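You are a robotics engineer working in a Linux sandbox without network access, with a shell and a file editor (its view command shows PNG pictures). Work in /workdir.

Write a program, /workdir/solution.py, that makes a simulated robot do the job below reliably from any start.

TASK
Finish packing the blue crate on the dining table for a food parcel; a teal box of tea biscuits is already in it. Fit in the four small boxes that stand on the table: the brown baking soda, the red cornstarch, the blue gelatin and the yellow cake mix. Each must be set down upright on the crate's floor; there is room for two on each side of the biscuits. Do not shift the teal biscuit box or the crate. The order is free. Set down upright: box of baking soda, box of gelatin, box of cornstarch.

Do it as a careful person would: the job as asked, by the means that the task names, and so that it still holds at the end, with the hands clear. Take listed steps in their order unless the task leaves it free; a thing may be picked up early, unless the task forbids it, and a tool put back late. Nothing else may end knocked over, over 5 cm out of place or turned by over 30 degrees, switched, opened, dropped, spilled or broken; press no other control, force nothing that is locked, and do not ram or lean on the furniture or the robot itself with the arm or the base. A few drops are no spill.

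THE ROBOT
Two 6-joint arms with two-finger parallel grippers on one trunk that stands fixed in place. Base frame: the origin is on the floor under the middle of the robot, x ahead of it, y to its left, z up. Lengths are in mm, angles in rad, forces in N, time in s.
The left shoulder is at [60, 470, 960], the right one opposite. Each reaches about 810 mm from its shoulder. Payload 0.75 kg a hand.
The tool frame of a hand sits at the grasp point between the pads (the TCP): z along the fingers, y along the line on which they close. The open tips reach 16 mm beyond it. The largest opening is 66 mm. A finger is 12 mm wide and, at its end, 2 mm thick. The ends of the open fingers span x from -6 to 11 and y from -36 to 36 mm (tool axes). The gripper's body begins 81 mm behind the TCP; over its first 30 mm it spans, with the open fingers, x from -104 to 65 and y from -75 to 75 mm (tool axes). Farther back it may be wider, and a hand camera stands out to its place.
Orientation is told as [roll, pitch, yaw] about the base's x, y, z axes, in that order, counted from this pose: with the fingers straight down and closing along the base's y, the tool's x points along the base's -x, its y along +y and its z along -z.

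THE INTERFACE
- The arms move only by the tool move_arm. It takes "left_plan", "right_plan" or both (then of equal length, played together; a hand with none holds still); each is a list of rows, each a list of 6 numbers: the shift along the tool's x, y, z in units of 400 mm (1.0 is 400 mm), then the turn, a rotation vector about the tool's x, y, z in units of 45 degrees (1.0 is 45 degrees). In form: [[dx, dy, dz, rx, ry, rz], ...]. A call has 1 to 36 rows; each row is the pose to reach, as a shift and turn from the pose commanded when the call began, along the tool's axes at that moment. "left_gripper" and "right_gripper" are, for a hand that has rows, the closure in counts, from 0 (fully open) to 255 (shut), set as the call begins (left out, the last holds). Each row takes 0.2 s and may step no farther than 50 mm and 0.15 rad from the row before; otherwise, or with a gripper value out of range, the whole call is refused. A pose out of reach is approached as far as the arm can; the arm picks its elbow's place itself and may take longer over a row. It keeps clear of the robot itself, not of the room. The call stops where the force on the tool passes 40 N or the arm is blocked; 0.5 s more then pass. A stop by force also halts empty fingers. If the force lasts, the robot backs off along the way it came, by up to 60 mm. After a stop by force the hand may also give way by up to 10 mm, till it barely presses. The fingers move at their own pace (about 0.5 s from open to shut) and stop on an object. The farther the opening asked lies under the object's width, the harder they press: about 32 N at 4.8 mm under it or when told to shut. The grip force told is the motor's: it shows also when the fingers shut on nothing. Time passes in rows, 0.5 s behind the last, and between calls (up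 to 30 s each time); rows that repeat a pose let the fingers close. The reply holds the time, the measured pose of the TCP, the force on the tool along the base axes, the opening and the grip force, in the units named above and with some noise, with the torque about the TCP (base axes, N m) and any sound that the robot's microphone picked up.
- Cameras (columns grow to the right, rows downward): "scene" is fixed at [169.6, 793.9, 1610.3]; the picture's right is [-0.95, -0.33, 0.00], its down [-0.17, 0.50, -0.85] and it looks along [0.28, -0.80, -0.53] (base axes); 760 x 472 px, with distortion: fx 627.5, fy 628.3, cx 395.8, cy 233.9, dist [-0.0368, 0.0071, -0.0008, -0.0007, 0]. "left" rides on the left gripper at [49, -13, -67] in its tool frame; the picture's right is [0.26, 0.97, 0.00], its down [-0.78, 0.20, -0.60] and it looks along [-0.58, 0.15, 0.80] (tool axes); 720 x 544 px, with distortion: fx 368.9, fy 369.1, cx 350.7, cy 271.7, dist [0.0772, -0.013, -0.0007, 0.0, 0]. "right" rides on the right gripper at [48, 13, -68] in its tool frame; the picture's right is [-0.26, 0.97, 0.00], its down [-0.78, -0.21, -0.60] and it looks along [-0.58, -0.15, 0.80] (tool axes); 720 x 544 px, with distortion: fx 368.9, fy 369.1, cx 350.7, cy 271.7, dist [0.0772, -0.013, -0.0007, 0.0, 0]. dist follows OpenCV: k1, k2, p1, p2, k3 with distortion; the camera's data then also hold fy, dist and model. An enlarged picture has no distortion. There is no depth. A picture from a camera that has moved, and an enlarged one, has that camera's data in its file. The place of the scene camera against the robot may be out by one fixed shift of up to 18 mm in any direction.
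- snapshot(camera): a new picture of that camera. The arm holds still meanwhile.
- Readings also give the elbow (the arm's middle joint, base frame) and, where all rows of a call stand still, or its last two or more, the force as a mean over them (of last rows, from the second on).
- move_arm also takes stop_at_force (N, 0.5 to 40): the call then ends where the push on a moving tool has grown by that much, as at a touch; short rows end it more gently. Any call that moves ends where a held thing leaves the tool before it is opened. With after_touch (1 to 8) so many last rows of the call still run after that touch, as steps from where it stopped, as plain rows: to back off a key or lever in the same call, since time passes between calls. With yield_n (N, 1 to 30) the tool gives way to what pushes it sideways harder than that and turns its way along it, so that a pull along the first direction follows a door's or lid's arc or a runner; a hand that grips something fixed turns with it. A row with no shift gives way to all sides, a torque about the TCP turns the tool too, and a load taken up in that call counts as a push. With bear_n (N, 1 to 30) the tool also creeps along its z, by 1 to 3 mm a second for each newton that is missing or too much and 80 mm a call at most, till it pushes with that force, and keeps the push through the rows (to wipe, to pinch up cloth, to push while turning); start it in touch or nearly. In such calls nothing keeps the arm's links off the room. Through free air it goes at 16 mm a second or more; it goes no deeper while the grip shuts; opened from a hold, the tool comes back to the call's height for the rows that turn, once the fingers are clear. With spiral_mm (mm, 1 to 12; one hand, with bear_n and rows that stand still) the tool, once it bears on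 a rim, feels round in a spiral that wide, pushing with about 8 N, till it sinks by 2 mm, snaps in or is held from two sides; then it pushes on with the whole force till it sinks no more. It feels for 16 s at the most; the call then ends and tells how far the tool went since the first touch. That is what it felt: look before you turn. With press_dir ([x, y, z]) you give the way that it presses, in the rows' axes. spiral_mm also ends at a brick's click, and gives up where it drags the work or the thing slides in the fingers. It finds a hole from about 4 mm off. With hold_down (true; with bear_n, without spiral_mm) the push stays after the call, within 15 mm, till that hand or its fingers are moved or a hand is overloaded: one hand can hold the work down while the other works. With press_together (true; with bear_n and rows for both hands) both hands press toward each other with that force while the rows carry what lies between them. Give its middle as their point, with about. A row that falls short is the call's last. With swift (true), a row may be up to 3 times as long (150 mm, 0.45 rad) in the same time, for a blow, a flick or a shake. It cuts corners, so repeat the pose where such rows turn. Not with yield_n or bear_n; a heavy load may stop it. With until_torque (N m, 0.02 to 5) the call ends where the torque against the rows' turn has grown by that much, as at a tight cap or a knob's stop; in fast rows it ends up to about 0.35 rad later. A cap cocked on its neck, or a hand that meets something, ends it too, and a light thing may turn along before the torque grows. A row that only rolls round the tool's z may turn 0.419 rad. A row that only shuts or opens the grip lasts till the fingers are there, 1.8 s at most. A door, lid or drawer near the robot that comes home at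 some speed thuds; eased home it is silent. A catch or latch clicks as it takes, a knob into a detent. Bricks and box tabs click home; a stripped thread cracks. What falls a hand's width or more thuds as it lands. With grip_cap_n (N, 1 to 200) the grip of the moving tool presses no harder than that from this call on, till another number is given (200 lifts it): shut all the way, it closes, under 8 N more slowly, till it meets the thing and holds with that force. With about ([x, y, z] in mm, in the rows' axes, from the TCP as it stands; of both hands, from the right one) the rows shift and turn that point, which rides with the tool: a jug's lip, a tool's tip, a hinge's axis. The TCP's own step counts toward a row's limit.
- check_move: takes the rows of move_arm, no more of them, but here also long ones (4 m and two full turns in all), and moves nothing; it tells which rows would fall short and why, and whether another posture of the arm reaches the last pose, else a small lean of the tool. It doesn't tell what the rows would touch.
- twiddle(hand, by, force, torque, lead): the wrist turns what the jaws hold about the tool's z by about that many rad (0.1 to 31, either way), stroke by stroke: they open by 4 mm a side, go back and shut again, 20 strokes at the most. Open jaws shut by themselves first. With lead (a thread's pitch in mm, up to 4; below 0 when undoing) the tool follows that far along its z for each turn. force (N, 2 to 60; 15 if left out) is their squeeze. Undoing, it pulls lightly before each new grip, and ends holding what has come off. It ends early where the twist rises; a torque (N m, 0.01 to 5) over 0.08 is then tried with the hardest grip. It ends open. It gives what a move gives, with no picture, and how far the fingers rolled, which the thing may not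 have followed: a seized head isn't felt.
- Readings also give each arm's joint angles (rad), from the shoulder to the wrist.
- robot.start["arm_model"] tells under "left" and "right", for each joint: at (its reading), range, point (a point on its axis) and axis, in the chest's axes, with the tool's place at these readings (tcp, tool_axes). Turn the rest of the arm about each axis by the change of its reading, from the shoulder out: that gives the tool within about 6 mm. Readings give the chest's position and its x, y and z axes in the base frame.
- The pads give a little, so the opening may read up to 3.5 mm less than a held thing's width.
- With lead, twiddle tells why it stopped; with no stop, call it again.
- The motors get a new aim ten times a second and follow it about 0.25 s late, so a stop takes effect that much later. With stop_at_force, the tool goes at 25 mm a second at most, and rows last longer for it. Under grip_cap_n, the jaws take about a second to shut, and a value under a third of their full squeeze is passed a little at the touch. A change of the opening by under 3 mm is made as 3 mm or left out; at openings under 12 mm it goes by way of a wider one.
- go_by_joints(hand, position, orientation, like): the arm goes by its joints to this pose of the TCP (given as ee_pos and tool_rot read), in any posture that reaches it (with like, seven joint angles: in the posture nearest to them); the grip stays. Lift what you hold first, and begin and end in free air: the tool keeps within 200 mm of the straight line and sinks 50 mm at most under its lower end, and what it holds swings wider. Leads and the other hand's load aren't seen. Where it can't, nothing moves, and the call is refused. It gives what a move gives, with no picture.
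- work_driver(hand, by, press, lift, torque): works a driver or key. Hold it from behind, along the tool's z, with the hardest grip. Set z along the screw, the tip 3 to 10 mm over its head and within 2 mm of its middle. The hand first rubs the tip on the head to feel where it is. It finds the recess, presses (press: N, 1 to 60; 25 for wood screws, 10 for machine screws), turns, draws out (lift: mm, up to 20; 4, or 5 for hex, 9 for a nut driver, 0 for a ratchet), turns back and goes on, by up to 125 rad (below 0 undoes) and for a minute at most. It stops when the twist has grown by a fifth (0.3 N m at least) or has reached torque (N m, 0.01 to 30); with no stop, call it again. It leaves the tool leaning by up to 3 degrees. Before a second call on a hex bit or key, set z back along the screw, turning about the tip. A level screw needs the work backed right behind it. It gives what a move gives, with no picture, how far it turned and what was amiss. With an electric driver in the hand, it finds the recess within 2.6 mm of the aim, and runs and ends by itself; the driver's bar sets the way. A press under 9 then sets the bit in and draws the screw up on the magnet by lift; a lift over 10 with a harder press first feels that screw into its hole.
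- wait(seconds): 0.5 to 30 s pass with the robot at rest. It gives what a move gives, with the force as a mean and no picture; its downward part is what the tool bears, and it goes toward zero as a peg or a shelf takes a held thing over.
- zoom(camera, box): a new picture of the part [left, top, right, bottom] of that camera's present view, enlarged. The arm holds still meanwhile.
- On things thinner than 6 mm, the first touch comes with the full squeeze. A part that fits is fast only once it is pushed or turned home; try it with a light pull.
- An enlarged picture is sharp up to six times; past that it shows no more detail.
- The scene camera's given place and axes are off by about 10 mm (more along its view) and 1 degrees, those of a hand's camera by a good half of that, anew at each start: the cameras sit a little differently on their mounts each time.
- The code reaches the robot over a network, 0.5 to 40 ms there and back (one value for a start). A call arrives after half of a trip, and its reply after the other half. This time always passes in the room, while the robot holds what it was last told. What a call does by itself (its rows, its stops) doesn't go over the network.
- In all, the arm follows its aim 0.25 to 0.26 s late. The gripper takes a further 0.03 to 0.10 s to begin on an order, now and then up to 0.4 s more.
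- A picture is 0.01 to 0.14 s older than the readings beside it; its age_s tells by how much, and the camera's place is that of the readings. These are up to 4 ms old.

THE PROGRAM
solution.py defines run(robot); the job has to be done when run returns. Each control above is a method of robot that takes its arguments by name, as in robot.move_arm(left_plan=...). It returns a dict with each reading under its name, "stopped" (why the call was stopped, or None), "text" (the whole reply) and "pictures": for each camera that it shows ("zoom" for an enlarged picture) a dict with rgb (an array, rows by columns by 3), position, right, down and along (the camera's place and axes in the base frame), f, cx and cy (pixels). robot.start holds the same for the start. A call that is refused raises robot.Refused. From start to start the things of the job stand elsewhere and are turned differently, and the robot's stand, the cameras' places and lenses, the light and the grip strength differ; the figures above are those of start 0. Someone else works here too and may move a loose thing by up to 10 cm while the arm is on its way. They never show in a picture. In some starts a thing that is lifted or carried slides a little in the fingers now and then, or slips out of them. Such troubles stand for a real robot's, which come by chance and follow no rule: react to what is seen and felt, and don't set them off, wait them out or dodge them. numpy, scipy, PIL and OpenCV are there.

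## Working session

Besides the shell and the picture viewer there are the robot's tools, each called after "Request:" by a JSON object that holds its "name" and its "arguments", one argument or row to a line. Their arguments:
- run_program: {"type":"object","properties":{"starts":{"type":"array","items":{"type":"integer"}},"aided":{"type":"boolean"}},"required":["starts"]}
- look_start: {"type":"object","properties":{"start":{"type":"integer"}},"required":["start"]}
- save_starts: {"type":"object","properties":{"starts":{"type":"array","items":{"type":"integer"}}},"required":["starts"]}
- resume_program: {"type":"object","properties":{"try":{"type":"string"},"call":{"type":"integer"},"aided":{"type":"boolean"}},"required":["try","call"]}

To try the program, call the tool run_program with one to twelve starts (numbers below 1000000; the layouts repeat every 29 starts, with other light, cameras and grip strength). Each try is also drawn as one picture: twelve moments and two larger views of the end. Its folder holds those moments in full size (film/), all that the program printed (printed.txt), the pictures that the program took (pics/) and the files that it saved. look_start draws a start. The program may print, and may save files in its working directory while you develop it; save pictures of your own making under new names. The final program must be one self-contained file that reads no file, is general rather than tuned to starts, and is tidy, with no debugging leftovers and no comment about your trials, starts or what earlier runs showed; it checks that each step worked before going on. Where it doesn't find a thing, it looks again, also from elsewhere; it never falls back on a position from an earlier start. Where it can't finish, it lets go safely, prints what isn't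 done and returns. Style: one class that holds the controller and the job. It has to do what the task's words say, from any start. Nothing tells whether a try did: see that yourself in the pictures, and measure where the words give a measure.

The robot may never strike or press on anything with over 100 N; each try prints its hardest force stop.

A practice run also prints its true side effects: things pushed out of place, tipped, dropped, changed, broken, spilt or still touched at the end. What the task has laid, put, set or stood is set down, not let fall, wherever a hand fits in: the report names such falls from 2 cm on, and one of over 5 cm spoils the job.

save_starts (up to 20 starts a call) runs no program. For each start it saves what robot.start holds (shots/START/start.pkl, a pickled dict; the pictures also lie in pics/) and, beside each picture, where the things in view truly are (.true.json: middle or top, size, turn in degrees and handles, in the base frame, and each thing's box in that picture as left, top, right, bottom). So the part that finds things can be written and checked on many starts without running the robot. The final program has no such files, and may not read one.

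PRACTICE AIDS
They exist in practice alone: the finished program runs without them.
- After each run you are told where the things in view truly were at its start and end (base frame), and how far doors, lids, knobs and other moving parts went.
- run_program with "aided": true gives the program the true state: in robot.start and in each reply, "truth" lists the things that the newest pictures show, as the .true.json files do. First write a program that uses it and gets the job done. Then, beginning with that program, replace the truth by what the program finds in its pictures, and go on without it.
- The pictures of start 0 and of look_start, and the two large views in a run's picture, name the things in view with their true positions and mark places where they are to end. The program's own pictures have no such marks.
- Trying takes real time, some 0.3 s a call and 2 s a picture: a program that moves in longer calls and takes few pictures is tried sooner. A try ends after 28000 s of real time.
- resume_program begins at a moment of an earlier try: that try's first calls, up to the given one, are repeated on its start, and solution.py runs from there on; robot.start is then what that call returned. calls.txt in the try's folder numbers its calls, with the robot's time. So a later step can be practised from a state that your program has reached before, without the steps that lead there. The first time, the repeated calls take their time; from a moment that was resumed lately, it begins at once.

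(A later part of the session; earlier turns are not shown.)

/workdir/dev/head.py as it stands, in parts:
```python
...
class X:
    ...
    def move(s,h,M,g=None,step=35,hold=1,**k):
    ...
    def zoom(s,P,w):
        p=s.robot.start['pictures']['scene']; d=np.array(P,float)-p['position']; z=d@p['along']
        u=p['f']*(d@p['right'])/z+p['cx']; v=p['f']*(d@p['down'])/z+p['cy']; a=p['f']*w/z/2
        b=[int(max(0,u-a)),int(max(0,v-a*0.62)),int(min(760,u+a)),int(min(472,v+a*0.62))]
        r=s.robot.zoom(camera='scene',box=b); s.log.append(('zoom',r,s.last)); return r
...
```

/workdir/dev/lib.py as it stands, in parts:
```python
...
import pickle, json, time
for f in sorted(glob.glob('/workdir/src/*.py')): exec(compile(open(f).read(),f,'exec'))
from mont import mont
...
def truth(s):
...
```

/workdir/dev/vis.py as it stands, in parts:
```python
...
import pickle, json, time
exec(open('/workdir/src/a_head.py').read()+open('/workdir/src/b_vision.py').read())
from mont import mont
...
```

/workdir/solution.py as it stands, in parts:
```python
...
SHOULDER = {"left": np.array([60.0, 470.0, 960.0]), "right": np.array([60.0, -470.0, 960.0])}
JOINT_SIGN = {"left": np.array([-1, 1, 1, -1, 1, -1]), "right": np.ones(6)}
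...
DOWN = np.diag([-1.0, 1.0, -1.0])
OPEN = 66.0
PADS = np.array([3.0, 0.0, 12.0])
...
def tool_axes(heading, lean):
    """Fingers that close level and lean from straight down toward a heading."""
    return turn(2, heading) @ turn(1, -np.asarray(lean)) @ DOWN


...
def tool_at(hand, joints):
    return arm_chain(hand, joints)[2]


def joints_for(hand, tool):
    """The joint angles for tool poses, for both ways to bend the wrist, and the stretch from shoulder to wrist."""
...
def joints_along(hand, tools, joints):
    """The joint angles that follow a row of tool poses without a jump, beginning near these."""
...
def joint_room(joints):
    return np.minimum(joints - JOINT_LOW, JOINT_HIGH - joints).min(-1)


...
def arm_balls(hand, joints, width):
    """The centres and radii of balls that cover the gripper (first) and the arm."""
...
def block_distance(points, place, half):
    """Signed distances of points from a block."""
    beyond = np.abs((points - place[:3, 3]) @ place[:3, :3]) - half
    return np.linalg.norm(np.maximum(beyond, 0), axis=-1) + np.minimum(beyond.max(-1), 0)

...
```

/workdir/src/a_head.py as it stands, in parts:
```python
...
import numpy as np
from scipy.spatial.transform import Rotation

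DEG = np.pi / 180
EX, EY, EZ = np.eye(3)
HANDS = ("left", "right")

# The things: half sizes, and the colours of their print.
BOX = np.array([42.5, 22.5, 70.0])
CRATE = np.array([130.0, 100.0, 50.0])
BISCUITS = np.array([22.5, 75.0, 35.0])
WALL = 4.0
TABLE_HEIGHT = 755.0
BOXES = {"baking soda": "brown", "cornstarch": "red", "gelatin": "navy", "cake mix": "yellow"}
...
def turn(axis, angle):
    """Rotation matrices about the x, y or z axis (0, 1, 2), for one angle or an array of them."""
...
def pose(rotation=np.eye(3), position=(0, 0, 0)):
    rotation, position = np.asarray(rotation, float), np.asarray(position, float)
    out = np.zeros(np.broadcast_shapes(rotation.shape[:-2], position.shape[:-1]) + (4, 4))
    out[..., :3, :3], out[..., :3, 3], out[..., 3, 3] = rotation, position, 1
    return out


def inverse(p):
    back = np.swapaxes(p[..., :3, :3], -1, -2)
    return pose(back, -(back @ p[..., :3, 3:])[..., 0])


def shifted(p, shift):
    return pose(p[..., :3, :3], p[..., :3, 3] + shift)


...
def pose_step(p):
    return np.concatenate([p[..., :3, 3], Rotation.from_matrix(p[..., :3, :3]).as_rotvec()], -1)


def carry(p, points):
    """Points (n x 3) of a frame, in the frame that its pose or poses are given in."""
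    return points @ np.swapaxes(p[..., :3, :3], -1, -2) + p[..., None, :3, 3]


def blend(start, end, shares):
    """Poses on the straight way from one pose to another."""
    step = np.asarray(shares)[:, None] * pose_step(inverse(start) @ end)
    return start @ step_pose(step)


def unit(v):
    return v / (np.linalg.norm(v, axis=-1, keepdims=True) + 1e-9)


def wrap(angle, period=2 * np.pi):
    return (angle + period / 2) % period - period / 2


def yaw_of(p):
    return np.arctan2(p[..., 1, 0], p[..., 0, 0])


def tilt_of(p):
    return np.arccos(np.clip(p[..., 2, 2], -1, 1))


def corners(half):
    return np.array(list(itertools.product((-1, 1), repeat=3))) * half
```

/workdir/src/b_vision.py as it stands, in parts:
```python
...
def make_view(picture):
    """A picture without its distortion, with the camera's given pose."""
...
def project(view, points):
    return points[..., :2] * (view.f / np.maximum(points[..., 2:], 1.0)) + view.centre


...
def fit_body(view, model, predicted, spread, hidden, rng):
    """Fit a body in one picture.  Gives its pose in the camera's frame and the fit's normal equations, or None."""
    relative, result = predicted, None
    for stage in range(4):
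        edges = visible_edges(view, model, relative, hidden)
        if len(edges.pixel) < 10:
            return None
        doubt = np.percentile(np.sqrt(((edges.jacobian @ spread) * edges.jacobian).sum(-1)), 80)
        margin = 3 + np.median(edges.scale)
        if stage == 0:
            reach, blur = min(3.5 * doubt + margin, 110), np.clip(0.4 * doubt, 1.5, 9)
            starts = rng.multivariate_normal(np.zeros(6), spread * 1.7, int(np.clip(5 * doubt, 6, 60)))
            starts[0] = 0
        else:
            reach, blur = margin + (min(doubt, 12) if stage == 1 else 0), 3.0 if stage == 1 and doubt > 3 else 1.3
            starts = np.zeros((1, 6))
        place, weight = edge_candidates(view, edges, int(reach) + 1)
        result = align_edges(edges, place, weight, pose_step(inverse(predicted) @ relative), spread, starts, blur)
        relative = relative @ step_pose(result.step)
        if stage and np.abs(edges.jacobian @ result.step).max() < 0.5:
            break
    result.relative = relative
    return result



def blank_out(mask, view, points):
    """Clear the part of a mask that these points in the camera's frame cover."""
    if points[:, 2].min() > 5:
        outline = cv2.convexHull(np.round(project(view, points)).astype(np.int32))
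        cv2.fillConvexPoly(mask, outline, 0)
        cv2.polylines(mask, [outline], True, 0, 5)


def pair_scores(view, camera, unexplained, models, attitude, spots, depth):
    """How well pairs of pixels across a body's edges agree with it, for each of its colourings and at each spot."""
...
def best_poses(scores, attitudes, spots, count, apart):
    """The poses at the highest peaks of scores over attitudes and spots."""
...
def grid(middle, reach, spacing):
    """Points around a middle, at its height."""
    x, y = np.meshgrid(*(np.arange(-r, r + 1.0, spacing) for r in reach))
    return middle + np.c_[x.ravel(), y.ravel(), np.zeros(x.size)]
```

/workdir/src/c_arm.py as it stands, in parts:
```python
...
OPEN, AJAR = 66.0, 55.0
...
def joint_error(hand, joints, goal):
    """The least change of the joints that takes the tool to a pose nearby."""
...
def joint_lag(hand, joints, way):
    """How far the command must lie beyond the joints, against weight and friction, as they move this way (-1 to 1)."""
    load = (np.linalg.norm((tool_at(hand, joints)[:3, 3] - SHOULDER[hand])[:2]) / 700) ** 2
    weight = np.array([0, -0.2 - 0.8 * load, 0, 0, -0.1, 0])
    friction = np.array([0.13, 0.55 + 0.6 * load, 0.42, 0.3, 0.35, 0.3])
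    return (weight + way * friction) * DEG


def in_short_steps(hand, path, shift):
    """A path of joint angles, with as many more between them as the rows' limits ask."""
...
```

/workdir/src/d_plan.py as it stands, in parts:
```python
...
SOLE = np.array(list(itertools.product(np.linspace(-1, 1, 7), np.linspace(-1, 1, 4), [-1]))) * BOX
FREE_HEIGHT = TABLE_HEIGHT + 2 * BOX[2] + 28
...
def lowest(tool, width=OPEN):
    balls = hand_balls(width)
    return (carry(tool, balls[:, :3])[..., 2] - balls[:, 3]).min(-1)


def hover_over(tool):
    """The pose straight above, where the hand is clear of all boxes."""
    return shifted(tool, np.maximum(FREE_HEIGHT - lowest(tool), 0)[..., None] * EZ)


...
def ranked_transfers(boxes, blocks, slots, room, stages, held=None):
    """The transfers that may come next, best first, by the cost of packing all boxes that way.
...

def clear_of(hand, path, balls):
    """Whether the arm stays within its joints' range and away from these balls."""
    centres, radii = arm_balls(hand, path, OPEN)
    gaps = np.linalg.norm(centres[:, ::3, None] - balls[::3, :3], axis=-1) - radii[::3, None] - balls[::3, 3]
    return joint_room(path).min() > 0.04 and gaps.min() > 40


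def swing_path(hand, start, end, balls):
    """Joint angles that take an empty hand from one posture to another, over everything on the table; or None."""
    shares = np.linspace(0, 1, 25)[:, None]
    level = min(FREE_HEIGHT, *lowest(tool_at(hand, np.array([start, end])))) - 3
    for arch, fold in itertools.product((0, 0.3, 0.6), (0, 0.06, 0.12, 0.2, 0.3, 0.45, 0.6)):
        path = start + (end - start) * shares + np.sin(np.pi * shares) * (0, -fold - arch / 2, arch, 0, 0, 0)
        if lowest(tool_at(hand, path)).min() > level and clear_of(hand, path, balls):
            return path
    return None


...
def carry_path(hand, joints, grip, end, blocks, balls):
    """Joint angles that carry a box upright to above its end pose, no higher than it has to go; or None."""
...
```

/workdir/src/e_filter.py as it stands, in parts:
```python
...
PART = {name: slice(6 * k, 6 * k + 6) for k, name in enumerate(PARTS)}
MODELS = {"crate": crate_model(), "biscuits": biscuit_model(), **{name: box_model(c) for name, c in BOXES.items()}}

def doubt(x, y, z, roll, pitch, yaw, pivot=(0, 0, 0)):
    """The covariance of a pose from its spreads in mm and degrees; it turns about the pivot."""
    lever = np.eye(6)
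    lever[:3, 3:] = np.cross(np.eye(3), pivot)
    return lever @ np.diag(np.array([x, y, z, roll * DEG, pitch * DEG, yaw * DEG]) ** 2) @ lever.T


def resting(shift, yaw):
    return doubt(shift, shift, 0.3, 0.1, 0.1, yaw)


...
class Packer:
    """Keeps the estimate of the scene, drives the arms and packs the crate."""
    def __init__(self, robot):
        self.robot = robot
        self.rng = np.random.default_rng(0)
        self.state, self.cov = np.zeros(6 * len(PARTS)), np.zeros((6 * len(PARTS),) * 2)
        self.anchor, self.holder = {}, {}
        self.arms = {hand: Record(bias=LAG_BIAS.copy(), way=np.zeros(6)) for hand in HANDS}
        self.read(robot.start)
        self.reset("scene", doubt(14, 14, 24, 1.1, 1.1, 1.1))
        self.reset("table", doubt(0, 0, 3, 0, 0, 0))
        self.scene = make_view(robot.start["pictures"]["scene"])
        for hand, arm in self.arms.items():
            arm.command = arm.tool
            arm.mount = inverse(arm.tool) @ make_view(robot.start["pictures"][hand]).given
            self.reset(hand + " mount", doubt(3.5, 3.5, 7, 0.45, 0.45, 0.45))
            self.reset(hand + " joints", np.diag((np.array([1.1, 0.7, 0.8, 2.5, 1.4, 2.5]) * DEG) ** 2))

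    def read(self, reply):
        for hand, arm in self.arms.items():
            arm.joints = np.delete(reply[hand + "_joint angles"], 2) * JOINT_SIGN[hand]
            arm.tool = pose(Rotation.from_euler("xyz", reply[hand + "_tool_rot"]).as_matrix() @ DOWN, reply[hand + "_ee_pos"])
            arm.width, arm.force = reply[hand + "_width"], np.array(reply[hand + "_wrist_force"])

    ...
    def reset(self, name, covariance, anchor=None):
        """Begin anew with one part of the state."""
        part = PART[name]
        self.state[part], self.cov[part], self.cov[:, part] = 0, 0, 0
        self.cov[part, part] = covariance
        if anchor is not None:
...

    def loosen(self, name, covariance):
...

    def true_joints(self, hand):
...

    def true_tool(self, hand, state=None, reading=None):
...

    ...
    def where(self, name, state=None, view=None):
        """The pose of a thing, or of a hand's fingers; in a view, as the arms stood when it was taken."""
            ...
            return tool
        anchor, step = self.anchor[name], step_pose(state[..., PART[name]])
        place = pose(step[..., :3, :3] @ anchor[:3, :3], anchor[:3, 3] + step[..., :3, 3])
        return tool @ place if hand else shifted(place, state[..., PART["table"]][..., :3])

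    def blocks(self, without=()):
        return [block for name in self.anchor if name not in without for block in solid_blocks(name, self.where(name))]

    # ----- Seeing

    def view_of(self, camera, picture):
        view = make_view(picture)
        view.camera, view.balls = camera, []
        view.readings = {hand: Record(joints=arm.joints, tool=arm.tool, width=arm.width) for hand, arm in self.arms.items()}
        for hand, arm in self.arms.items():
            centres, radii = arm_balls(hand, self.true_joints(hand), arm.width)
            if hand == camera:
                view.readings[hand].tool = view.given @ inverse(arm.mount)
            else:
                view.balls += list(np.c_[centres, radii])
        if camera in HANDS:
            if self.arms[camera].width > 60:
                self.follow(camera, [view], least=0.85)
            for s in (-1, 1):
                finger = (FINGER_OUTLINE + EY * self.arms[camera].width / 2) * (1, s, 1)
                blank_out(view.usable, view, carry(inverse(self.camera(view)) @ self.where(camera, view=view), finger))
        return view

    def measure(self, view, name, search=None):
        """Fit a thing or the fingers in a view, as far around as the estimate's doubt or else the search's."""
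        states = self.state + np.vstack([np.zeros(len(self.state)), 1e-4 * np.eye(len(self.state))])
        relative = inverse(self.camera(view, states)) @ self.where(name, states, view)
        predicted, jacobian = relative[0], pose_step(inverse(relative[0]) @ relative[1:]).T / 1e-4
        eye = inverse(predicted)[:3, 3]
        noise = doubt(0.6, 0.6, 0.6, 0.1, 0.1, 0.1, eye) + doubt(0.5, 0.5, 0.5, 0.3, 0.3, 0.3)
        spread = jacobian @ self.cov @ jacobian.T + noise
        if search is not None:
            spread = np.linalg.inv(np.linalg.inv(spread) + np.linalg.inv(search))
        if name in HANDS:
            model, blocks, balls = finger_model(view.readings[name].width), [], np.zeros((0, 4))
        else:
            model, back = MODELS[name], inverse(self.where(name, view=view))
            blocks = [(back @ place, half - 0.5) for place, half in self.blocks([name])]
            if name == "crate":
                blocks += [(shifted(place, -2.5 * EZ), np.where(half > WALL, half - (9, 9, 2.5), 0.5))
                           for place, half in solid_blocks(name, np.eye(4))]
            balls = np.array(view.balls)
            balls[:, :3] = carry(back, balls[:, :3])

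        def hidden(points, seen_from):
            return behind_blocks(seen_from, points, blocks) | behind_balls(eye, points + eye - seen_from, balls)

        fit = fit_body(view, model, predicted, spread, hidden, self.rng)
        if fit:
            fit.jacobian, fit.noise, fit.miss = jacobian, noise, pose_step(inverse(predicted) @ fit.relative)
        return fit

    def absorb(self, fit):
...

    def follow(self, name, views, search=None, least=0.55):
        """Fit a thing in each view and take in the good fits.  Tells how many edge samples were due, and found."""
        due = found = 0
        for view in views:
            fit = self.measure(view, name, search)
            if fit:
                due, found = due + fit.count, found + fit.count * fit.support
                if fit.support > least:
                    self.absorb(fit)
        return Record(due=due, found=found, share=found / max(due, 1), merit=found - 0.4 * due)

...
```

```bash
cd /workdir; python - <<'E'
s=open('src/d_plan.py').read()
a=s.index('def clear_of'); b=s.index('def swing_path')
s=s[:a]+'''def clear_of(hand, path, balls):
    """Whether the arm keeps away from the ends of its joints' range and from these balls, or gets no nearer."""
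    centres, radii = arm_balls(hand, path, OPEN)
    gaps = np.linalg.norm(centres[:, ::2, None] - balls[::2, :3], axis=-1) - radii[::2, None] - balls[::2, 3]
    gaps, room = gaps.min((1, 2)), joint_room(path)
    return room.min() > min(0.04, room[0] - 0.005) and gaps.min() > min(40, gaps[0] - 2)


'''+s[b:]
open('src/d_plan.py','w').write(s)

s=open('src/b_vision.py').read()
s=s.replace('''        if stage == 0:
            reach, blur''','''        if stage == 0:
            latitude = doubt / np.median(edges.scale)
            reach, blur''')
s=s.replace('''    result.relative = relative
    return result

''','''    result.relative, result.latitude = relative, latitude
    return result
''')
open('src/b_vision.py','w').write(s)

s=open('src/e_filter.py').read()
a=s.index('    def follow(')
s=s[:a]+'''    def follow(self, name, views, search=None, least=0.56):
        """Fit a thing in each view and take in the good fits.  The merit is above 0 if they speak for its pose."""
        due = merit = 0
        for view in views:
            fit = self.measure(view, name, search)
            if fit:
                due, merit = due + fit.count, merit + fit.count * max(fit.support - 0.62, -0.08)
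                latitude = min(fit.latitude, 15)
                if fit.support > least + 0.007 * latitude and fit.count * fit.support > 8 + 3 * latitude:
                    self.absorb(fit)
        return Record(due=due, merit=merit, sure=merit > 5 + 0.02 * due)

    def best_of(self, trials):
        """Follow a thing from each trial's guess of its pose.  Gives the best result, with its estimate not taken in."""
        before, results = (self.state, self.cov, self.anchor), [Record(due=0, merit=-np.inf, sure=False)]
        for name, guess, prior, views, *search in trials:
            self.state, self.cov, self.anchor = (part.copy() for part in before)
            self.reset(name, prior, guess)
            result = self.follow(name, views, *search)
            result.name, result.place, result.estimate = name, self.where(name), (self.state, self.cov, self.anchor)
            results.append(result)
        self.state, self.cov, self.anchor = before
        return max(results, key=lambda result: result.merit)

    def adopt(self, result):
        if result.sure:
            self.state, self.cov, self.anchor = result.estimate
        return result.sure

    def scores(self, names, view, attitudes, spots, depth):
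        """Scores by thing, attitude and spot in one view, outside the boxes that are known."""
        camera, unexplained = self.camera(view), view.usable.copy()
        for name in set(BOXES) & set(self.anchor):
            blank_out(unexplained, view, carry(inverse(camera) @ self.where(name, view=view), corners(BOX)))
        models = [MODELS[name] for name in names]
        return np.stack([pair_scores(view, camera, unexplained, models, each, spots, depth) for each in attitudes], 1)

    def spot_crate(self, views):
        """Roughly where the crate is, or None.  Each view is searched by itself, as they aren't yet in line."""
        spots = grid(np.array([550, 0, TABLE_HEIGHT + CRATE[2]]), (260, 500), 16)
        attitudes = turn(2, np.arange(-90, 90, 15) * DEG)
        best = self.best_of(("crate", guess, resting(80, 20), [view], doubt(14, 14, 14, 2, 2, 6)) for view in views
                            for guess in best_poses(self.scores(["crate"], view, attitudes, spots, 16)[0],
                                                    attitudes, spots, 4, 30))
        return pose(turn(2, yaw_of(best.place)), np.r_[best.place[:2, 3], spots[0, 2]]) if best.sure else None

    def find_boxes(self, names, views, spots, attitudes):
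        """Search for boxes at these spots, and take in one after the other, the plainest first."""
        while names := [name for name in names if name not in self.anchor]:
            free = spots
            for block in self.blocks():
                free = free[block_distance(free, *block) > 14]
            scores = sum(self.scores(names, view, attitudes, free, 8) for view in views)
            if not self.adopt(self.best_of((name, guess, resting(7, 8), views) for name, score in zip(names, scores)
                                           for guess in best_poses(score, attitudes, free, 4, 24))):
                break
'''
s=s.replace('''        self.arms = {hand: Record(bias=LAG_BIAS.copy(), way=np.zeros(6)) for hand in HANDS}
''','''        self.arms = {hand: Record(bias=np.zeros(6), way=np.zeros(6), adrift=False) for hand in HANDS}
''')
s=s.replace('''        self.scene = make_view(robot.start["pictures"]["scene"])
        for hand, arm in self.arms.items():
            arm.command = arm.tool
            arm.mount = inverse(arm.tool) @ make_view(robot.start["pictures"][hand]).given
''','''        self.lenses = {camera: make_view(robot.start["pictures"][camera]) for camera in CAMERAS}
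        for camera, lens in self.lenses.items():
            lens.camera, lens.readings = camera, self.arms
        for hand, arm in self.arms.items():
            arm.command, arm.aim, arm.mount = arm.tool, arm.joints, inverse(arm.tool) @ self.lenses[hand].given
''')
s=s.replace('''    def view_of(self, camera, picture):
        view = make_view(picture)
        view.camera, view.balls = camera, []
        view.readings = {hand: Record(joints=arm.joints, tool=arm.tool, width=arm.width) for hand, arm in self.arms.items()}
        for hand, arm in self.arms.items():
            centres, radii = arm_balls(hand, self.true_joints(hand), arm.width)
            if hand == camera:
                view.readings[hand].tool = view.given @ inverse(arm.mount)
            else:
                view.balls += list(np.c_[centres, radii])
        if camera in HANDS:
''','''    def view(self, camera, points=None):
        """A new view, enlarged to the part that holds these points; None if they are out of it."""
        if points is not None:
            lens = self.lenses[camera]
            seen, size = carry(inverse(self.camera(lens)), points), np.array(lens.usable.shape[::-1])
            pixels = np.clip(project(lens, seen), 0, size)
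            low, high = pixels.min(0), pixels.max(0)
            if seen[:, 2].max() < 20 or (high - low).min() < 20:
                return None
            part = size * max(((high - low) / size).max(), 0.2)
            if part[0] < 0.75 * size[0] and seen[:, 2].min() > 20:
                low = np.clip((low + high - part) / 2, 0, size - part)
                reply = self.robot.zoom(camera=camera, box=np.r_[low, low + part].astype(int).tolist())
                return self.view_of(camera, reply["pictures"]["zoom"])
        return self.view_of(camera, self.robot.snapshot(camera=camera)["pictures"][camera])

    def look_at(self, names, margin, cameras=CAMERAS):
        points = np.concatenate([self.where(name)[:3, 3] + corners(np.array([margin, margin, 90])) for name in names])
        return list(filter(None, (self.view(camera, points) for camera in cameras)))

    def view_of(self, camera, picture):
        view = make_view(picture)
        view.camera, view.balls = camera, np.concatenate([self.balls(hand) for hand in HANDS if hand != camera])
        view.readings = {hand: Record(**vars(arm)) for hand, arm in self.arms.items()}
        if camera in HANDS:
            view.readings[camera].tool = view.given @ inverse(self.arms[camera].mount)
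''')
s=s.replace('''    # ----- Seeing
''','''    def balls(self, hand):
        return np.column_stack(arm_balls(hand, self.true_joints(hand), self.arms[hand].width))

    # ----- Seeing
''')
s=s.replace("balls = np.array(view.balls)","balls = view.balls.copy()")
open('src/e_filter.py','w').write(s)
s=open('src/a_head.py').read()
s=s.replace('''HANDS = ("left", "right")
''','''HANDS = ("left", "right")
OTHER = dict(zip(HANDS, HANDS[::-1]))
CAMERAS = ("scene", *HANDS)
''')
open('src/a_head.py','w').write(s)
s=open('src/e_filter.py').read()
s=s.replace('''def doubt(x''','''# Where the left hand's camera looks from; the right one is opposite.  Between transfers the hands wait at the first.
LOOKOUTS = np.array([(300, 400, 1150), (510, 400, 1120), (270, 150, 1160), (430, 560, 1080), (400, 240, 1120)], float)
UPRIGHT = turn(2, np.arange(0, 180, 15) * DEG)
ROW_UNITS = np.array([400.0] * 3 + [45 * DEG] * 3)
GRIP_FORCE = 18


def require(condition, trouble):
    if not condition:
        raise RuntimeError(trouble)


def doubt(x''',1)
open('src/e_filter.py','w').write(s)
E
cat > src/f_job.py <<'E'

    # ----- Moving

    def send(self, hand, tools, **options):
        arm = self.arms[hand]
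        rows = pose_step(inverse(arm.command) @ tools) / ROW_UNITS
        reply = self.robot.move_arm(**{hand + "_plan": rows.tolist()}, **options)
        self.read(reply)
        arm.adrift |= bool(reply["stopped"])
        arm.command = arm.tool if reply["stopped"] else tools[-1]
        arm.aim = joints_along(hand, arm.command[None], arm.joints)[0]
        require(not reply["stopped"], f"the {hand} arm was stopped: {reply['stopped']}")

    def set_fingers(self, hand, width):
        self.send(hand, np.array([self.arms[hand].command] * (3 if width else 7)), grip_cap_n=GRIP_FORCE,
                  **{hand + "_gripper": round(255 * (1 - width / OPEN))})

    def drive(self, hand, path, pace=35, free=True):
        """Follow a path of true joint angles.  In free air, what the arm falls short is made up for in the next move."""
        arm = self.arms[hand]
        path = in_short_steps(hand, np.vstack([arm.joints, path - self.state[PART[hand + " joints"]]]), pace)
        aims = [arm.aim]
        for before, after in zip(path, path[1:]):
            arm.way = np.clip(arm.way + (after - before) / (0.12 * DEG), -1, 1)
            aims.append(after + arm.bias + joint_lag(hand, after, arm.way))
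        tools = tool_at(hand, in_short_steps(hand, np.array(aims + aims[-1:] * 2), 45)[1:])
        self.loosen(hand + " joints", np.eye(6) * (0.08 * DEG) ** 2 * min(np.abs(path[-1] - path[0]).sum(), 1))
        for part in np.array_split(tools, (len(tools) + 27) // 28):
            self.send(hand, part)
        if free:
            error = joint_error(hand, arm.joints, tool_at(hand, path[-1]))
            arm.bias = np.clip(arm.bias + 0.8 * error, -1.6 * DEG, 1.6 * DEG)

    def straight_path(self, hand, goal):
        start = self.true_tool(hand)
        count = int(np.linalg.norm(pose_step(inverse(start) @ goal) * (1, 1, 1, 150, 150, 150)) / 9) + 1
        return joints_along(hand, blend(start, goal, np.arange(1, count + 1) / count), self.true_joints(hand))

    def miss(self, hand, goal):
        """How far the pads, or the corners of a held box, are off from where they'd be at a pose of the tool."""
        points = PADS[None]
        for name in self.held_by(hand):
            points = carry(self.in_hand(name), corners(BOX))
        return carry(self.true_tool(hand), points) - carry(goal, points)

    def move_to(self, hand, goal, within):
        """Go straight to a pose and correct till the miss is within so many mm; in height it may be twice that."""
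        for _ in range(5):
            if np.linalg.norm(self.miss(hand, goal) * (1, 1, 0.5), axis=-1).max() < within:
                return
            self.drive(hand, self.straight_path(hand, goal), 12)
        require(np.abs(self.miss(hand, goal)).max() < within + 4, f"the {hand} hand doesn't get to its place")

    def rise(self, hand):
        tool = self.true_tool(hand)
        if lowest(tool) < FREE_HEIGHT - 8:
            self.drive(hand, self.straight_path(hand, hover_over(tool)), 12)

    def swing_to(self, hand, postures):
        """The shortest way of the empty hand to any of these postures, or None."""
        start = self.true_joints(hand)
        paths = (swing_path(hand, start, end, self.balls(OTHER[hand]))
                 for end in sorted(postures, key=lambda end: np.abs(end - start).sum()))
        return next((path for path in paths if path is not None), None)

    def watch(self, hand, target, lookout=0):
        """Turn a hand's camera to a point, so that the fingers don't hide it."""
        arm, eye = self.arms[hand], LOOKOUTS[lookout] * (1, np.sign(SHOULDER[hand][1]), 1)
        sight = unit(target - eye)
        axes = tool_axes(np.arctan2(sight[1], sight[0]), np.arccos(-sight[2]) - 17 * DEG)
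        goal = pose(axes, eye - axes @ arm.mount[:3, 3])
        if np.abs(pose_step(inverse(self.true_tool(hand)) @ goal) / (30, 30, 30, 0.1, 0.1, 0.1)).max() > 1:
            self.rise(hand)
            ways = joints_for(hand, goal)[0]
            path = self.swing_to(hand, ways[joint_room(ways) > min(0.5, joint_room(ways).max() - 0.01)])
            require(path is not None, f"the {hand} arm has no free way")
            self.drive(hand, path)
        if arm.adrift:
            angles = Rotation.from_matrix(arm.command[:3, :3] @ DOWN).as_euler("xyz")
            self.read(self.robot.go_by_joints(hand=hand, position=arm.command[:3, 3].tolist(), orientation=angles.tolist(),
                                              like=np.insert(arm.aim * JOINT_SIGN[hand], 2, 0).tolist()))
            arm.adrift, arm.bias = False, np.zeros(6)

    # ----- Keeping track of the things

    def tour(self, target, lookouts):
        """Views of a point from these lookouts, with each hand; both end at the first."""
        views = []
        for hand in HANDS:
            for lookout in (*lookouts, 0):
                self.watch(hand, target, lookout)
                views.append(self.view(hand))
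        return views

    def survey(self):
        """Find the crate, bring the cameras and arms in line by it, then find the boxes."""
        crate = self.spot_crate([self.view_of(camera, self.robot.start["pictures"][camera]) for camera in CAMERAS])
        for lookouts in ((2, 1), (3, 4), (1, 2)):
            middle = np.array([550, 0, TABLE_HEIGHT]) if crate is None else crate[:3, 3]
            views = self.tour(middle, lookouts)
            views = list(filter(None, [self.view("scene", middle + corners(np.array([260, 480, 90])))])) + views
            if crate is not None and self.adopt(self.best_of(("crate", crate, resting(25, 3), views[k:] + views[:k])
                                                             for k in range(len(views)))):
                break
            crate = self.spot_crate(views)
        require("crate" in self.anchor, "the crate wasn't found")
        self.reset("biscuits", resting(4, 2), self.anchor["crate"] @ pose(position=EZ * (WALL + BISCUITS[2] - CRATE[2])))
        self.state[PART["biscuits"]] = self.state[PART["crate"]]
        self.search(views)
        self.follow("biscuits", views)

    def search(self, views):
        """Search the table and the crate's floor for the boxes that aren't known."""
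        crate = self.anchor["crate"]
        spots = grid(np.r_[crate[:2, 3], TABLE_HEIGHT + BOX[2]], (330, 550), 10)
        spots[block_distance(spots, crate, CRATE) < 0, 2] += WALL
        self.find_boxes(BOXES, views, spots, UPRIGHT)

    def confirm(self, names, views):
        """Fit the crate and the boxes anew.  Boxes that the views speak against, or of those named not for, are lost."""
        self.follow("crate", views)
        for name in [name for name in BOXES if name in self.anchor and name not in self.holder]:
            result = self.best_of([(name, self.standing(self.where(name)), resting(4, 4), views)]
                                  if name in names else [])
            if name not in names:
                result = self.follow(name, views)
            elif self.adopt(result):
                continue
            if name in names or result.due > 50 and result.merit < 0:
                del self.anchor[name]

    def review(self, names):
        """With both hands out of the way, check on all things and search for the missing ones."""
        middle = self.where("crate")[:3, 3]
        for hand in HANDS:
            self.watch(hand, middle)
        views = self.look_at(self.anchor, 170)
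        self.confirm(names, views)
        for lookouts in ((), (2, 1), (3, 4)):
            if set(BOXES) - set(self.anchor):
                views += self.tour(middle, lookouts) + [self.view("scene")] if lookouts else []
                self.search(views)

    def standing(self, place):
        """The anchor of a box that stands upright there, on the table or in the crate."""
        inside = block_distance(place[:3, 3], self.where("crate"), CRATE + 200 * EZ) < 0
        return pose(turn(2, yaw_of(place)), np.r_[place[:2, 3], TABLE_HEIGHT + BOX[2] + WALL * inside])

    def side_of(self, name):
        """On which side of the biscuits (0 or 1) a box stands in the crate; None if it doesn't."""
        if name not in self.anchor or name in self.holder or tilt_of(self.where(name)) > 5 * DEG:
            return None
        sole = carry(inverse(self.where("crate")) @ self.where(name), SOLE)
        inside = (np.abs(sole[:, :2]) < CRATE[:2]).all() and np.abs(sole[:, 2] + CRATE[2] - WALL).max() < 6
        return int(sole[:, 0].mean() > 0) if inside else None

    def held_by(self, hand):
        return [name for name, holder in self.holder.items() if holder == hand]

    def in_hand(self, name):
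        return inverse(self.true_tool(self.holder[name])) @ self.where(name)

    def check_hold(self, name):
        """See how the box sits in the fingers; it may have slid along the pads or turned about them."""
        hand, before = self.holder[name], self.in_hand(name)
        require(self.grips_box(hand), f"the {name} slipped out of the fingers")
        views = self.look_at([name], 150)
        self.follow("crate", views)
        down = inverse(self.true_tool(hand))[:3, 2] * -1
        for slides, turns in (((0,), (0,)), ((0, 9, 18), (0, -10, 10, -22, 22))):
            guesses = [shifted(pose(turn(1, angle * DEG), PADS) @ shifted(before, -PADS), slide * down)
                       for slide in slides for angle in turns]
            best = self.best_of((name, guess, doubt(4, 0.8, 4, 1, 4, 1, PADS - guess[:3, 3]), views) for guess in guesses)
            if best.merit > 0.1 * best.due:
                break
        require(self.adopt(best), f"the {name} isn't seen in the fingers")
        for other in set(BOXES) & set(self.anchor) - {name}:
            self.follow(other, views)

    def grips_box(self, hand):
        return abs(self.arms[hand].width - 2 * BOX[1] + 1) < 5

    # ----- The job

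    def slots(self):
        """Places in the crate, midway between the biscuits and an end wall."""
        crate = self.where("crate")
        biscuits = (inverse(crate) @ self.where("biscuits"))[0, 3]
        places = [((biscuits + s * (BISCUITS[0] + CRATE[0] - WALL)) / 2, y, WALL + BOX[2] - CRATE[2])
                  for s in (-1, 1) for y in (-58, -49, -40, -31, -22, 22, 31, 40, 49, 58)]
        return crate @ pose(position=places)

    def stages(self):
        """Places on the table between the things that stood on it, and not beyond the crate."""
        crate = self.where("crate")
        spots = grid(np.r_[crate[:2, 3], self.where("crate")[2, 3] - CRATE[2] + BOX[2]], (240, 480), 24)
        places = pose(UPRIGHT, spots[:, None]).reshape(-1, 4, 4)
        feet = carry(places, corners(BOX * (0.85, 0.85, 1))[::2])
        hull = ConvexHull(self.ground).equations
        keep = (feet[..., :2] @ hull[:, :2].T + hull[:, 2] < 0).all((1, 2)) & (feet[..., 0] < crate[0, 3] + CRATE[0]).all(1)
        return places[keep & (block_distance(feet, crate, CRATE + 50 * EZ) > 15).all(1)]

    def choose(self, held=None):
        """The best next transfer for which there's a free way, or None."""
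        boxes = {name: self.where(name) for name in BOXES if name in self.anchor and self.side_of(name) is None}
        room = [2 - [self.side_of(name) for name in BOXES].count(side) for side in (0, 1)]
        hold = held and (held, self.holder[held], inverse(self.in_hand(held)))
        for step in ranked_transfers(boxes, self.blocks(boxes), self.slots(), room, self.stages(), hold):
            hand, blocks, balls = step.hand, self.blocks([step.name]), self.balls(OTHER[step.hand])
            if held:
                step.path = carry_path(hand, self.true_joints(hand), step.grip, step.end, blocks, balls)
            else:
                tool = step.start @ step.grip
                postures = [joints_along(hand, blend(tool, hover_over(tool), np.linspace(0, 1, 12)), way)[-1]
                            for way in joints_for(hand, tool)[0] if joint_room(way) > 0.1
                            and carry_path(hand, way, step.grip, step.end, blocks, balls) is not None]
                step.path = self.swing_to(hand, [each for each in postures if joint_room(each) > 0.1])
            if step.path is not None:
                return step
        return None

    def pick(self, step):
        name, hand = step.name, step.hand
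        grasp = inverse(self.where(name)) @ step.start @ step.grip
        self.watch(OTHER[hand], step.start[:3, 3])
        self.drive(hand, step.path)
        for heights, cameras in (((None, 45, 0), CAMERAS), ((0,), HANDS)):
            self.confirm([name], self.look_at([name], 150, cameras))
            require(name in self.anchor, f"the {name} isn't where it was")
            tool = self.where(name) @ grasp
            for height in heights:
                self.move_to(hand, hover_over(tool) if height is None else shifted(tool, height * EZ),
                             {None: 6, 45: 1.5, 0: 2.5}[height])
        self.set_fingers(hand, 0)
        require(self.grips_box(hand), f"the fingers didn't shut on the {name}")
        offset = (step.grip @ inverse(self.true_tool(hand)) @ self.where(name))[:3, 3] * (1, 0, 1)
        self.holder[name] = hand
        self.reset(name, doubt(2, 0.8, 2, 1, 2, 1), inverse(step.grip) @ pose(position=offset))
        self.loosen(hand + " joints", np.eye(6) * (0.15 * DEG) ** 2)
        self.move_to(hand, shifted(self.true_tool(hand), 25 * EZ), 8)

    def lower(self, step):
        """Lower the held box to its place, looking on the way.  Gives up if it has shifted much in the fingers."""
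        name, hand = step.name, step.hand
        end = inverse(self.where("crate")) @ step.end
        self.watch(OTHER[hand], step.end[:3, 3])
        self.drive(hand, step.path, 25)
        for heights in ((108, 70, 14), (10,)) if step.packs else ((14,), (10,)):
            self.check_hold(name)
            if np.abs(carry(step.grip @ self.in_hand(name), corners(BOX)) - corners(BOX)).max() > 9:
                return False
            goal = self.where("crate") @ end @ inverse(self.in_hand(name))
            above = self.where(name)[2, 3] - step.end[2, 3]
            if above > heights[0] + 25:
                self.move_to(hand, shifted(goal, above * EZ), 4)
            for height in heights:
                self.move_to(hand, shifted(goal, height * EZ), 2.5)
        self.drive(hand, self.straight_path(hand, shifted(goal, -3 * EZ)), 5, free=False)
        return True

    def let_go(self, hand):
        for name in self.held_by(hand):
            place, there = self.where(name), self.grips_box(hand)
            del self.holder[name], self.anchor[name]
            if there:
                self.reset(name, resting(3, 3), self.standing(place))
        self.loosen(hand + " joints", np.eye(6) * (0.15 * DEG) ** 2)
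        if self.arms[hand].width < AJAR - 3:
            self.set_fingers(hand, AJAR)
        self.rise(hand)
        self.set_fingers(hand, OPEN)

    def transfer(self, step):
        self.pick(step)
        self.check_hold(step.name)
        for _ in range(5):
            onward = self.choose(step.name)
            require(onward, f"there's no way on for the {step.name}")
            if self.lower(onward):
                return
        require(False, f"the {step.name} keeps sliding in the fingers")

    def pack(self):
        self.survey()
        self.ground, moved = np.zeros((0, 2)), []
        for _ in range(24):
            if moved or set(BOXES) - set(self.anchor):
                self.review(moved)
            self.ground = np.vstack([self.ground, *(carry(place, corners(half))[:, :2] for place, half in self.blocks())])
            step = any(name in self.anchor and self.side_of(name) is None for name in BOXES) and self.choose()
            if not step:
                break
            try:
                self.transfer(step)
            except RuntimeError as trouble:
                print(f"Setback: {trouble}.")
            self.let_go(step.hand)
            moved = [step.name]

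    def run(self):
        try:
            self.pack()
        except (RuntimeError, self.robot.Refused) as trouble:
            print(f"Stopped: {trouble}.")
        left = [name for name in BOXES if self.side_of(name) is None]
        print(f"Not done: {', '.join(left)} not packed." if left else "All four boxes stand upright in the crate.")


def run(robot):
    Packer(robot).run()
E
sed -i 's/^from scipy.spatial.transform import Rotation/from scipy.spatial import ConvexHull\nfrom scipy.spatial.transform import Rotation/' src/a_head.py
cat > dev/build.py <<'E'
import glob,sys
def text(): return ''.join(open(f).read() for f in sorted(glob.glob('/workdir/src/*.py')))
if __name__=='__main__':
    open('/workdir/solution.py','w').write(text()+''.join('\n'+open(f).read() for f in sys.argv[1:]))
E
python - <<'E'
s=open('/workdir/dev/lib.py').read()
s=s.replace("for f in sorted(glob.glob('/workdir/src/*.py')): exec(compile(open(f).read(),f,'exec'))","import build; open('/tmp/all.py','w').write(build.text()); exec(compile(build.text(),'/tmp/all.py','exec'))")
open('/workdir/dev/lib.py','w').write(s)
E
cat > dev/t_plan.py <<'E'
from lib import *
class Fake(Packer):
    def send(self,hand,tools,**o):
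        arm=self.arms[hand]; self.rows=getattr(self,'rows',0)+len(tools)
        d=pose_step(inverse(np.concatenate([arm.command[None],tools[:-1]]))@tools)
        assert np.linalg.norm(d[:,:3],axis=1).max()<50 and np.linalg.norm(d[:,3:],axis=1).max()<.15
        arm.command=tools[-1]; arm.aim=joints_along(hand,tools,arm.aim)[-1]
        arm.joints=arm.aim-joint_lag(hand,arm.aim,arm.way); arm.tool=tool_at(hand,arm.joints)
        if hand+'_gripper' in o: arm.width=max(44,66*(1-o[hand+'_gripper']/255))
    def survey(self):
        for n,P in self.th.items(): self.reset(n,resting(1,1),P)
        self.review([])
    def review(self,n):
        for h in HANDS: self.watch(h,self.where('crate')[:3,3])
    def look_at(self,*a): return []
    def confirm(self,*a): pass
    def check_hold(self,*a): pass
    def choose(self,held=None):
        s=super().choose(held)
        if s and held: self.trace.append('%s %s%.0f>%s(%.0f,%.0f,%.0f) st%.0f/%.0f'%(s.name[:2],s.hand[0].upper(),np.arccos(-s.grip[2,2])/DEG,'SLOT' if s.packs else 'tab',*s.end[:2,3],yaw_of(s.end)/DEG,joints_for(s.hand,self.true_tool(s.hand))[1],joints_for(s.hand,s.end@s.grip)[1]))
        if s and not held:
            k=wrap(yaw_of(s.start)-yaw_of(self.where(s.name)),np.pi)/DEG
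            if not self.trace: self.trace.append('cost %.1f'%s.cost)
            if abs(k)>1: self.trace.append('SKEW%.0f'%k)
        return s
if __name__=='__main__':
  for s in range(int(sys.argv[1]),29,int(sys.argv[2])):
    d=pickle.load(open(f'../shots/{s}/start.pkl','rb')); t0=time.time()
    p=Fake(Record(start=d,Refused=KeyError)); p.th=truth(s); p.trace=[]; p.run()
    print(s,'%.0fs rows %d'%(time.time()-t0,p.rows),' | '.join(p.trace),flush=True)
E
cd dev; (python t_plan.py 0 2 > /tmp/p0.txt 2>&1 &  python t_plan.py 1 2 > /tmp/p1.txt 2>&1; wait); cat /tmp/p0.txt /tmp/p1.txt | grep -v "^All four"
```

```text
0 3s rows 1102 cost 12.5 | ca R65>SLOT(654,-158,0) st569/510 | ba R75>SLOT(654,-69,0) st570/560 | co R15>SLOT(506,-149,0) st410/520 | ge L65>SLOT(506,-42,0) st532/572
/workdir/dev/t_plan.py:20: RuntimeWarning: invalid value encountered in arccos
  if s and held: self.trace.append('%s %s%.0f>%s(%.0f,%.0f,%.0f) st%.0f/%.0f'%(s.name[:2],s.hand[0].upper(),np.arccos(-s.grip[2,2])/DEG,'SLOT' if s.packs else 'tab',*s.end[:2,3],yaw_of(s.end)/DEG,joints_for(s.hand,self.true_tool(s.hand))[1],joints_for(s.hand,s.end@s.grip)[1]))
2 6s rows 1321 cost 11.0 | ca R55>SLOT(554,-101,0) st568/491 | co R0>SLOT(406,-110,0) st329/515 | ge L30>tab(384,42,-90) st522/467 | ge R30>SLOT(554,-199,0) st534/485 | ba Rnan>SLOT(406,-199,0) st424/457
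4 5s rows 1076 cost 9.5 | ba R65>SLOT(604,-58,0) st507/543 | co R30>SLOT(456,-49,0) st350/521 | ge L55>SLOT(604,58,0) st545/557 | ca L30>SLOT(456,49,0) st461/521
6 6s rows 1271 cost 10.8 | ca R45>SLOT(604,-101,0) st562/545 | ba R15>SLOT(456,-110,0) st516/510 | ge L45>tab(386,42,-90) st547/434 | ge R30>SLOT(604,-199,0) st535/526 | co R0>SLOT(456,-199,0) st461/497
8 7s rows 1124 cost 11.2 | ba R45>SLOT(604,-149,0) st482/514 | SKEW-8 | ca R65>SLOT(604,-51,0) st576/548 | co Rnan>SLOT(456,-149,0) st383/525 | ge L55>SLOT(456,-42,0) st511/560
Not done: gelatin not packed.
10 3s rows 855 cost 1006.9 | co R65>SLOT(654,-108,0) st321/542 | ba R30>SLOT(506,-99,0) st538/513 | ca L55>SLOT(506,-1,0) st383/546
12 5s rows 1303 cost 11.6 | ba R65>SLOT(604,-51,0) st460/548 | ca L0>tab(434,92,-105) st544/545 | ca R45>SLOT(604,-149,0) st544/514 | co R0>SLOT(456,-149,0) st422/525 | ge L55>SLOT(456,-42,0) st511/560
14 3s rows 1130 cost 13.8 | co R55>SLOT(654,-158,0) st336/526 | SKEW-8 | ca R75>SLOT(654,-69,0) st573/560 | ba R45>SLOT(506,-149,0) st520/442 | ge L65>SLOT(506,-42,0) st532/572
16 5s rows 1244 cost 11.3 | ca R55>SLOT(604,-101,0) st550/526 | ge L45>tab(506,42,-105) st490/565 | ge R45>SLOT(604,-199,0) st556/484 | ba R15>SLOT(456,-110,0) st516/510 | co R0>SLOT(456,-199,0) st426/497
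Not done: baking soda not packed.
18 9s rows 1043 cost 1010.1 | ca L30>tab(484,92,-105) st499/537 | ca R55>SLOT(654,-149,0) st551/532 | co R15>SLOT(506,-149,0) st469/520 | ge L65>SLOT(506,-42,0) st422/572
20 6s rows 1361 cost 12.7 | SKEW8 | ca R65>SLOT(604,-208,0) st575/440 | ge L45>tab(506,42,15) st478/559 | ge R55>SLOT(604,-110,0) st548/519 | ba R15>SLOT(456,-110,0) st516/510 | co R0>SLOT(456,-199,0) st400/497
22 8s rows 1307 cost 10.7 | ca R30>SLOT(554,-199,0) st526/485 | ba R15>SLOT(406,-199,0) st561/415 | ge L45>tab(456,42,-105) st533/523 | ge R45>SLOT(554,-101,0) st521/510 | co R0>SLOT(406,-110,0) st342/515
24 15s rows 1554 cost 12.9 | ca L30>tab(458,42,-105) st431/544 | ca R45>SLOT(604,-101,0) st522/545 | ge L55>tab(458,42,-105) st547/515 | ge R45>SLOT(604,-199,0) st522/484 | ba R15>SLOT(456,-110,0) st535/510 | co R0>SLOT(456,-199,0) st408/497
26 5s rows 1168 cost 10.3 | ba R45>SLOT(604,-99,0) st556/547 | ca L75>SLOT(604,8,0) st396/574 | co R15>SLOT(456,-99,0) st435/518 | ge L45>SLOT(456,-1,0) st501/536
28 8s rows 1282 cost 11.5 | ge R65>SLOT(604,-101,0) st577/511 | ba R15>SLOT(456,-110,0) st469/510 | ca L15>tab(434,42,-105) st486/552 | ca R30>SLOT(604,-199,0) st551/526 | co R0>SLOT(456,-199,0) st429/497
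1 8s rows 1319 cost 13.2 | ba R65>SLOT(654,-158,0) st413/510 | ca L30>tab(484,92,30) st474/552 | ca R65>SLOT(654,-69,0) st534/569 | co R15>SLOT(506,-149,0) st444/520 | ge L65>SLOT(506,-42,0) st442/572
3 5s rows 1122 cost 10.1 | co R45>SLOT(604,-149,0) st430/514 | ca R65>SLOT(604,-51,0) st553/548 | ba R0>SLOT(456,-149,0) st534/525 | ge L55>SLOT(456,-42,0) st543/560
5 8s rows 1500 cost 12.8 | ca L0>tab(410,66,-90) st535/549 | ca R45>SLOT(604,-101,0) st529/545 | ge L55>tab(410,42,-90) st547/435 | ge R30>SLOT(604,-199,0) st550/526 | ba R15>SLOT(456,-110,0) st506/510 | co R0>SLOT(456,-199,0) st443/497
7 5s rows 1462 cost 16.4 | SKEW-24 | ba R55>SLOT(604,-101,0) st565/506 | ca L15>tab(410,42,-105) st496/535 | ca R30>SLOT(456,-110,0) st536/473 | ge L55>tab(410,42,-90) st565/435 | ge R30>SLOT(604,-199,0) st550/526 | co R0>SLOT(456,-199,0) st427/497
9 9s rows 1523 cost 12.7 | ca L15>tab(410,42,-105) st479/535 | ca R30>SLOT(604,-199,0) st536/526 | ge L55>tab(410,42,-90) st547/435 | ge R45>SLOT(604,-101,0) st512/545 | ba R30>SLOT(456,-110,0) st541/473 | co R0>SLOT(456,-199,0) st403/497
Not done: gelatin not packed.
11 2s rows 882 cost 1007.3 | ba R65>SLOT(654,-108,0) st540/542 | co R30>SLOT(506,-99,0) st408/513 | ca L55>SLOT(506,-1,0) st500/546
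Not done: cornstarch not packed.
13 3s rows 825 cost 1008.4 | SKEW8 | ge L65>SLOT(654,108,0) st569/542 | ba R55>SLOT(506,1,0) st405/546 | ca L30>SLOT(506,99,0) st476/513
15 6s rows 1332 cost 11.6 | ba R65>SLOT(604,-51,0) st481/548 | ca L15>tab(458,92,-105) st516/537 | ca R45>SLOT(604,-149,0) st559/514 | co R0>SLOT(456,-149,0) st460/525 | ge L55>SLOT(456,-42,0) st511/560
/workdir/dev/t_plan.py:20: RuntimeWarning: invalid value encountered in arccos
  if s and held: self.trace.append('%s %s%.0f>%s(%.0f,%.0f,%.0f) st%.0f/%.0f'%(s.name[:2],s.hand[0].upper(),np.arccos(-s.grip[2,2])/DEG,'SLOT' if s.packs else 'tab',*s.end[:2,3],yaw_of(s.end)/DEG,joints_for(s.hand,self.true_tool(s.hand))[1],joints_for(s.hand,s.end@s.grip)[1]))
17 3s rows 1060 cost 10.9 | SKEW-8 | ca R30>SLOT(604,-199,0) st564/526 | ge R65>SLOT(604,-101,0) st572/511 | ba R30>SLOT(456,-110,0) st556/473 | co Rnan>SLOT(456,-199,0) st447/497
Not done: baking soda not packed.
19 2s rows 893 cost 1010.9 | ca L65>SLOT(654,81,0) st497/561 | co R55>SLOT(506,1,0) st404/546 | SKEW-15 | ge L45>SLOT(506,99,0) st585/471
21 6s rows 1312 cost 11.6 | ca L15>tab(458,92,-120) st516/550 | ca R45>SLOT(604,-149,0) st548/514 | co Rnan>SLOT(456,-149,0) st471/525 | ba R55>SLOT(604,-51,0) st415/562 | ge L55>SLOT(456,-42,0) st503/560
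Not done: gelatin not packed.
23 3s rows 870 cost 1007.0 | co R65>SLOT(654,-108,0) st474/542 | ba R30>SLOT(506,-99,0) st538/513 | ca L55>SLOT(506,-1,0) st330/546
25 9s rows 1144 cost 15.8 | SKEW-24 | ba R65>SLOT(654,-60,0) st571/557 | ge L65>SLOT(506,-42,0) st458/572 | SKEW-8 | ca R55>SLOT(654,-158,0) st568/526 | co R15>SLOT(506,-149,0) st423/520
27 6s rows 1308 cost 16.1 | SKEW-15 | ba R65>SLOT(654,-69,0) st579/559 | ca L65>SLOT(506,-42,0) st409/572 | ge L15>tab(460,116,-120) st560/537 | ge R55>SLOT(654,-158,0) st541/526 | co R15>SLOT(506,-149,0) st458/520
```

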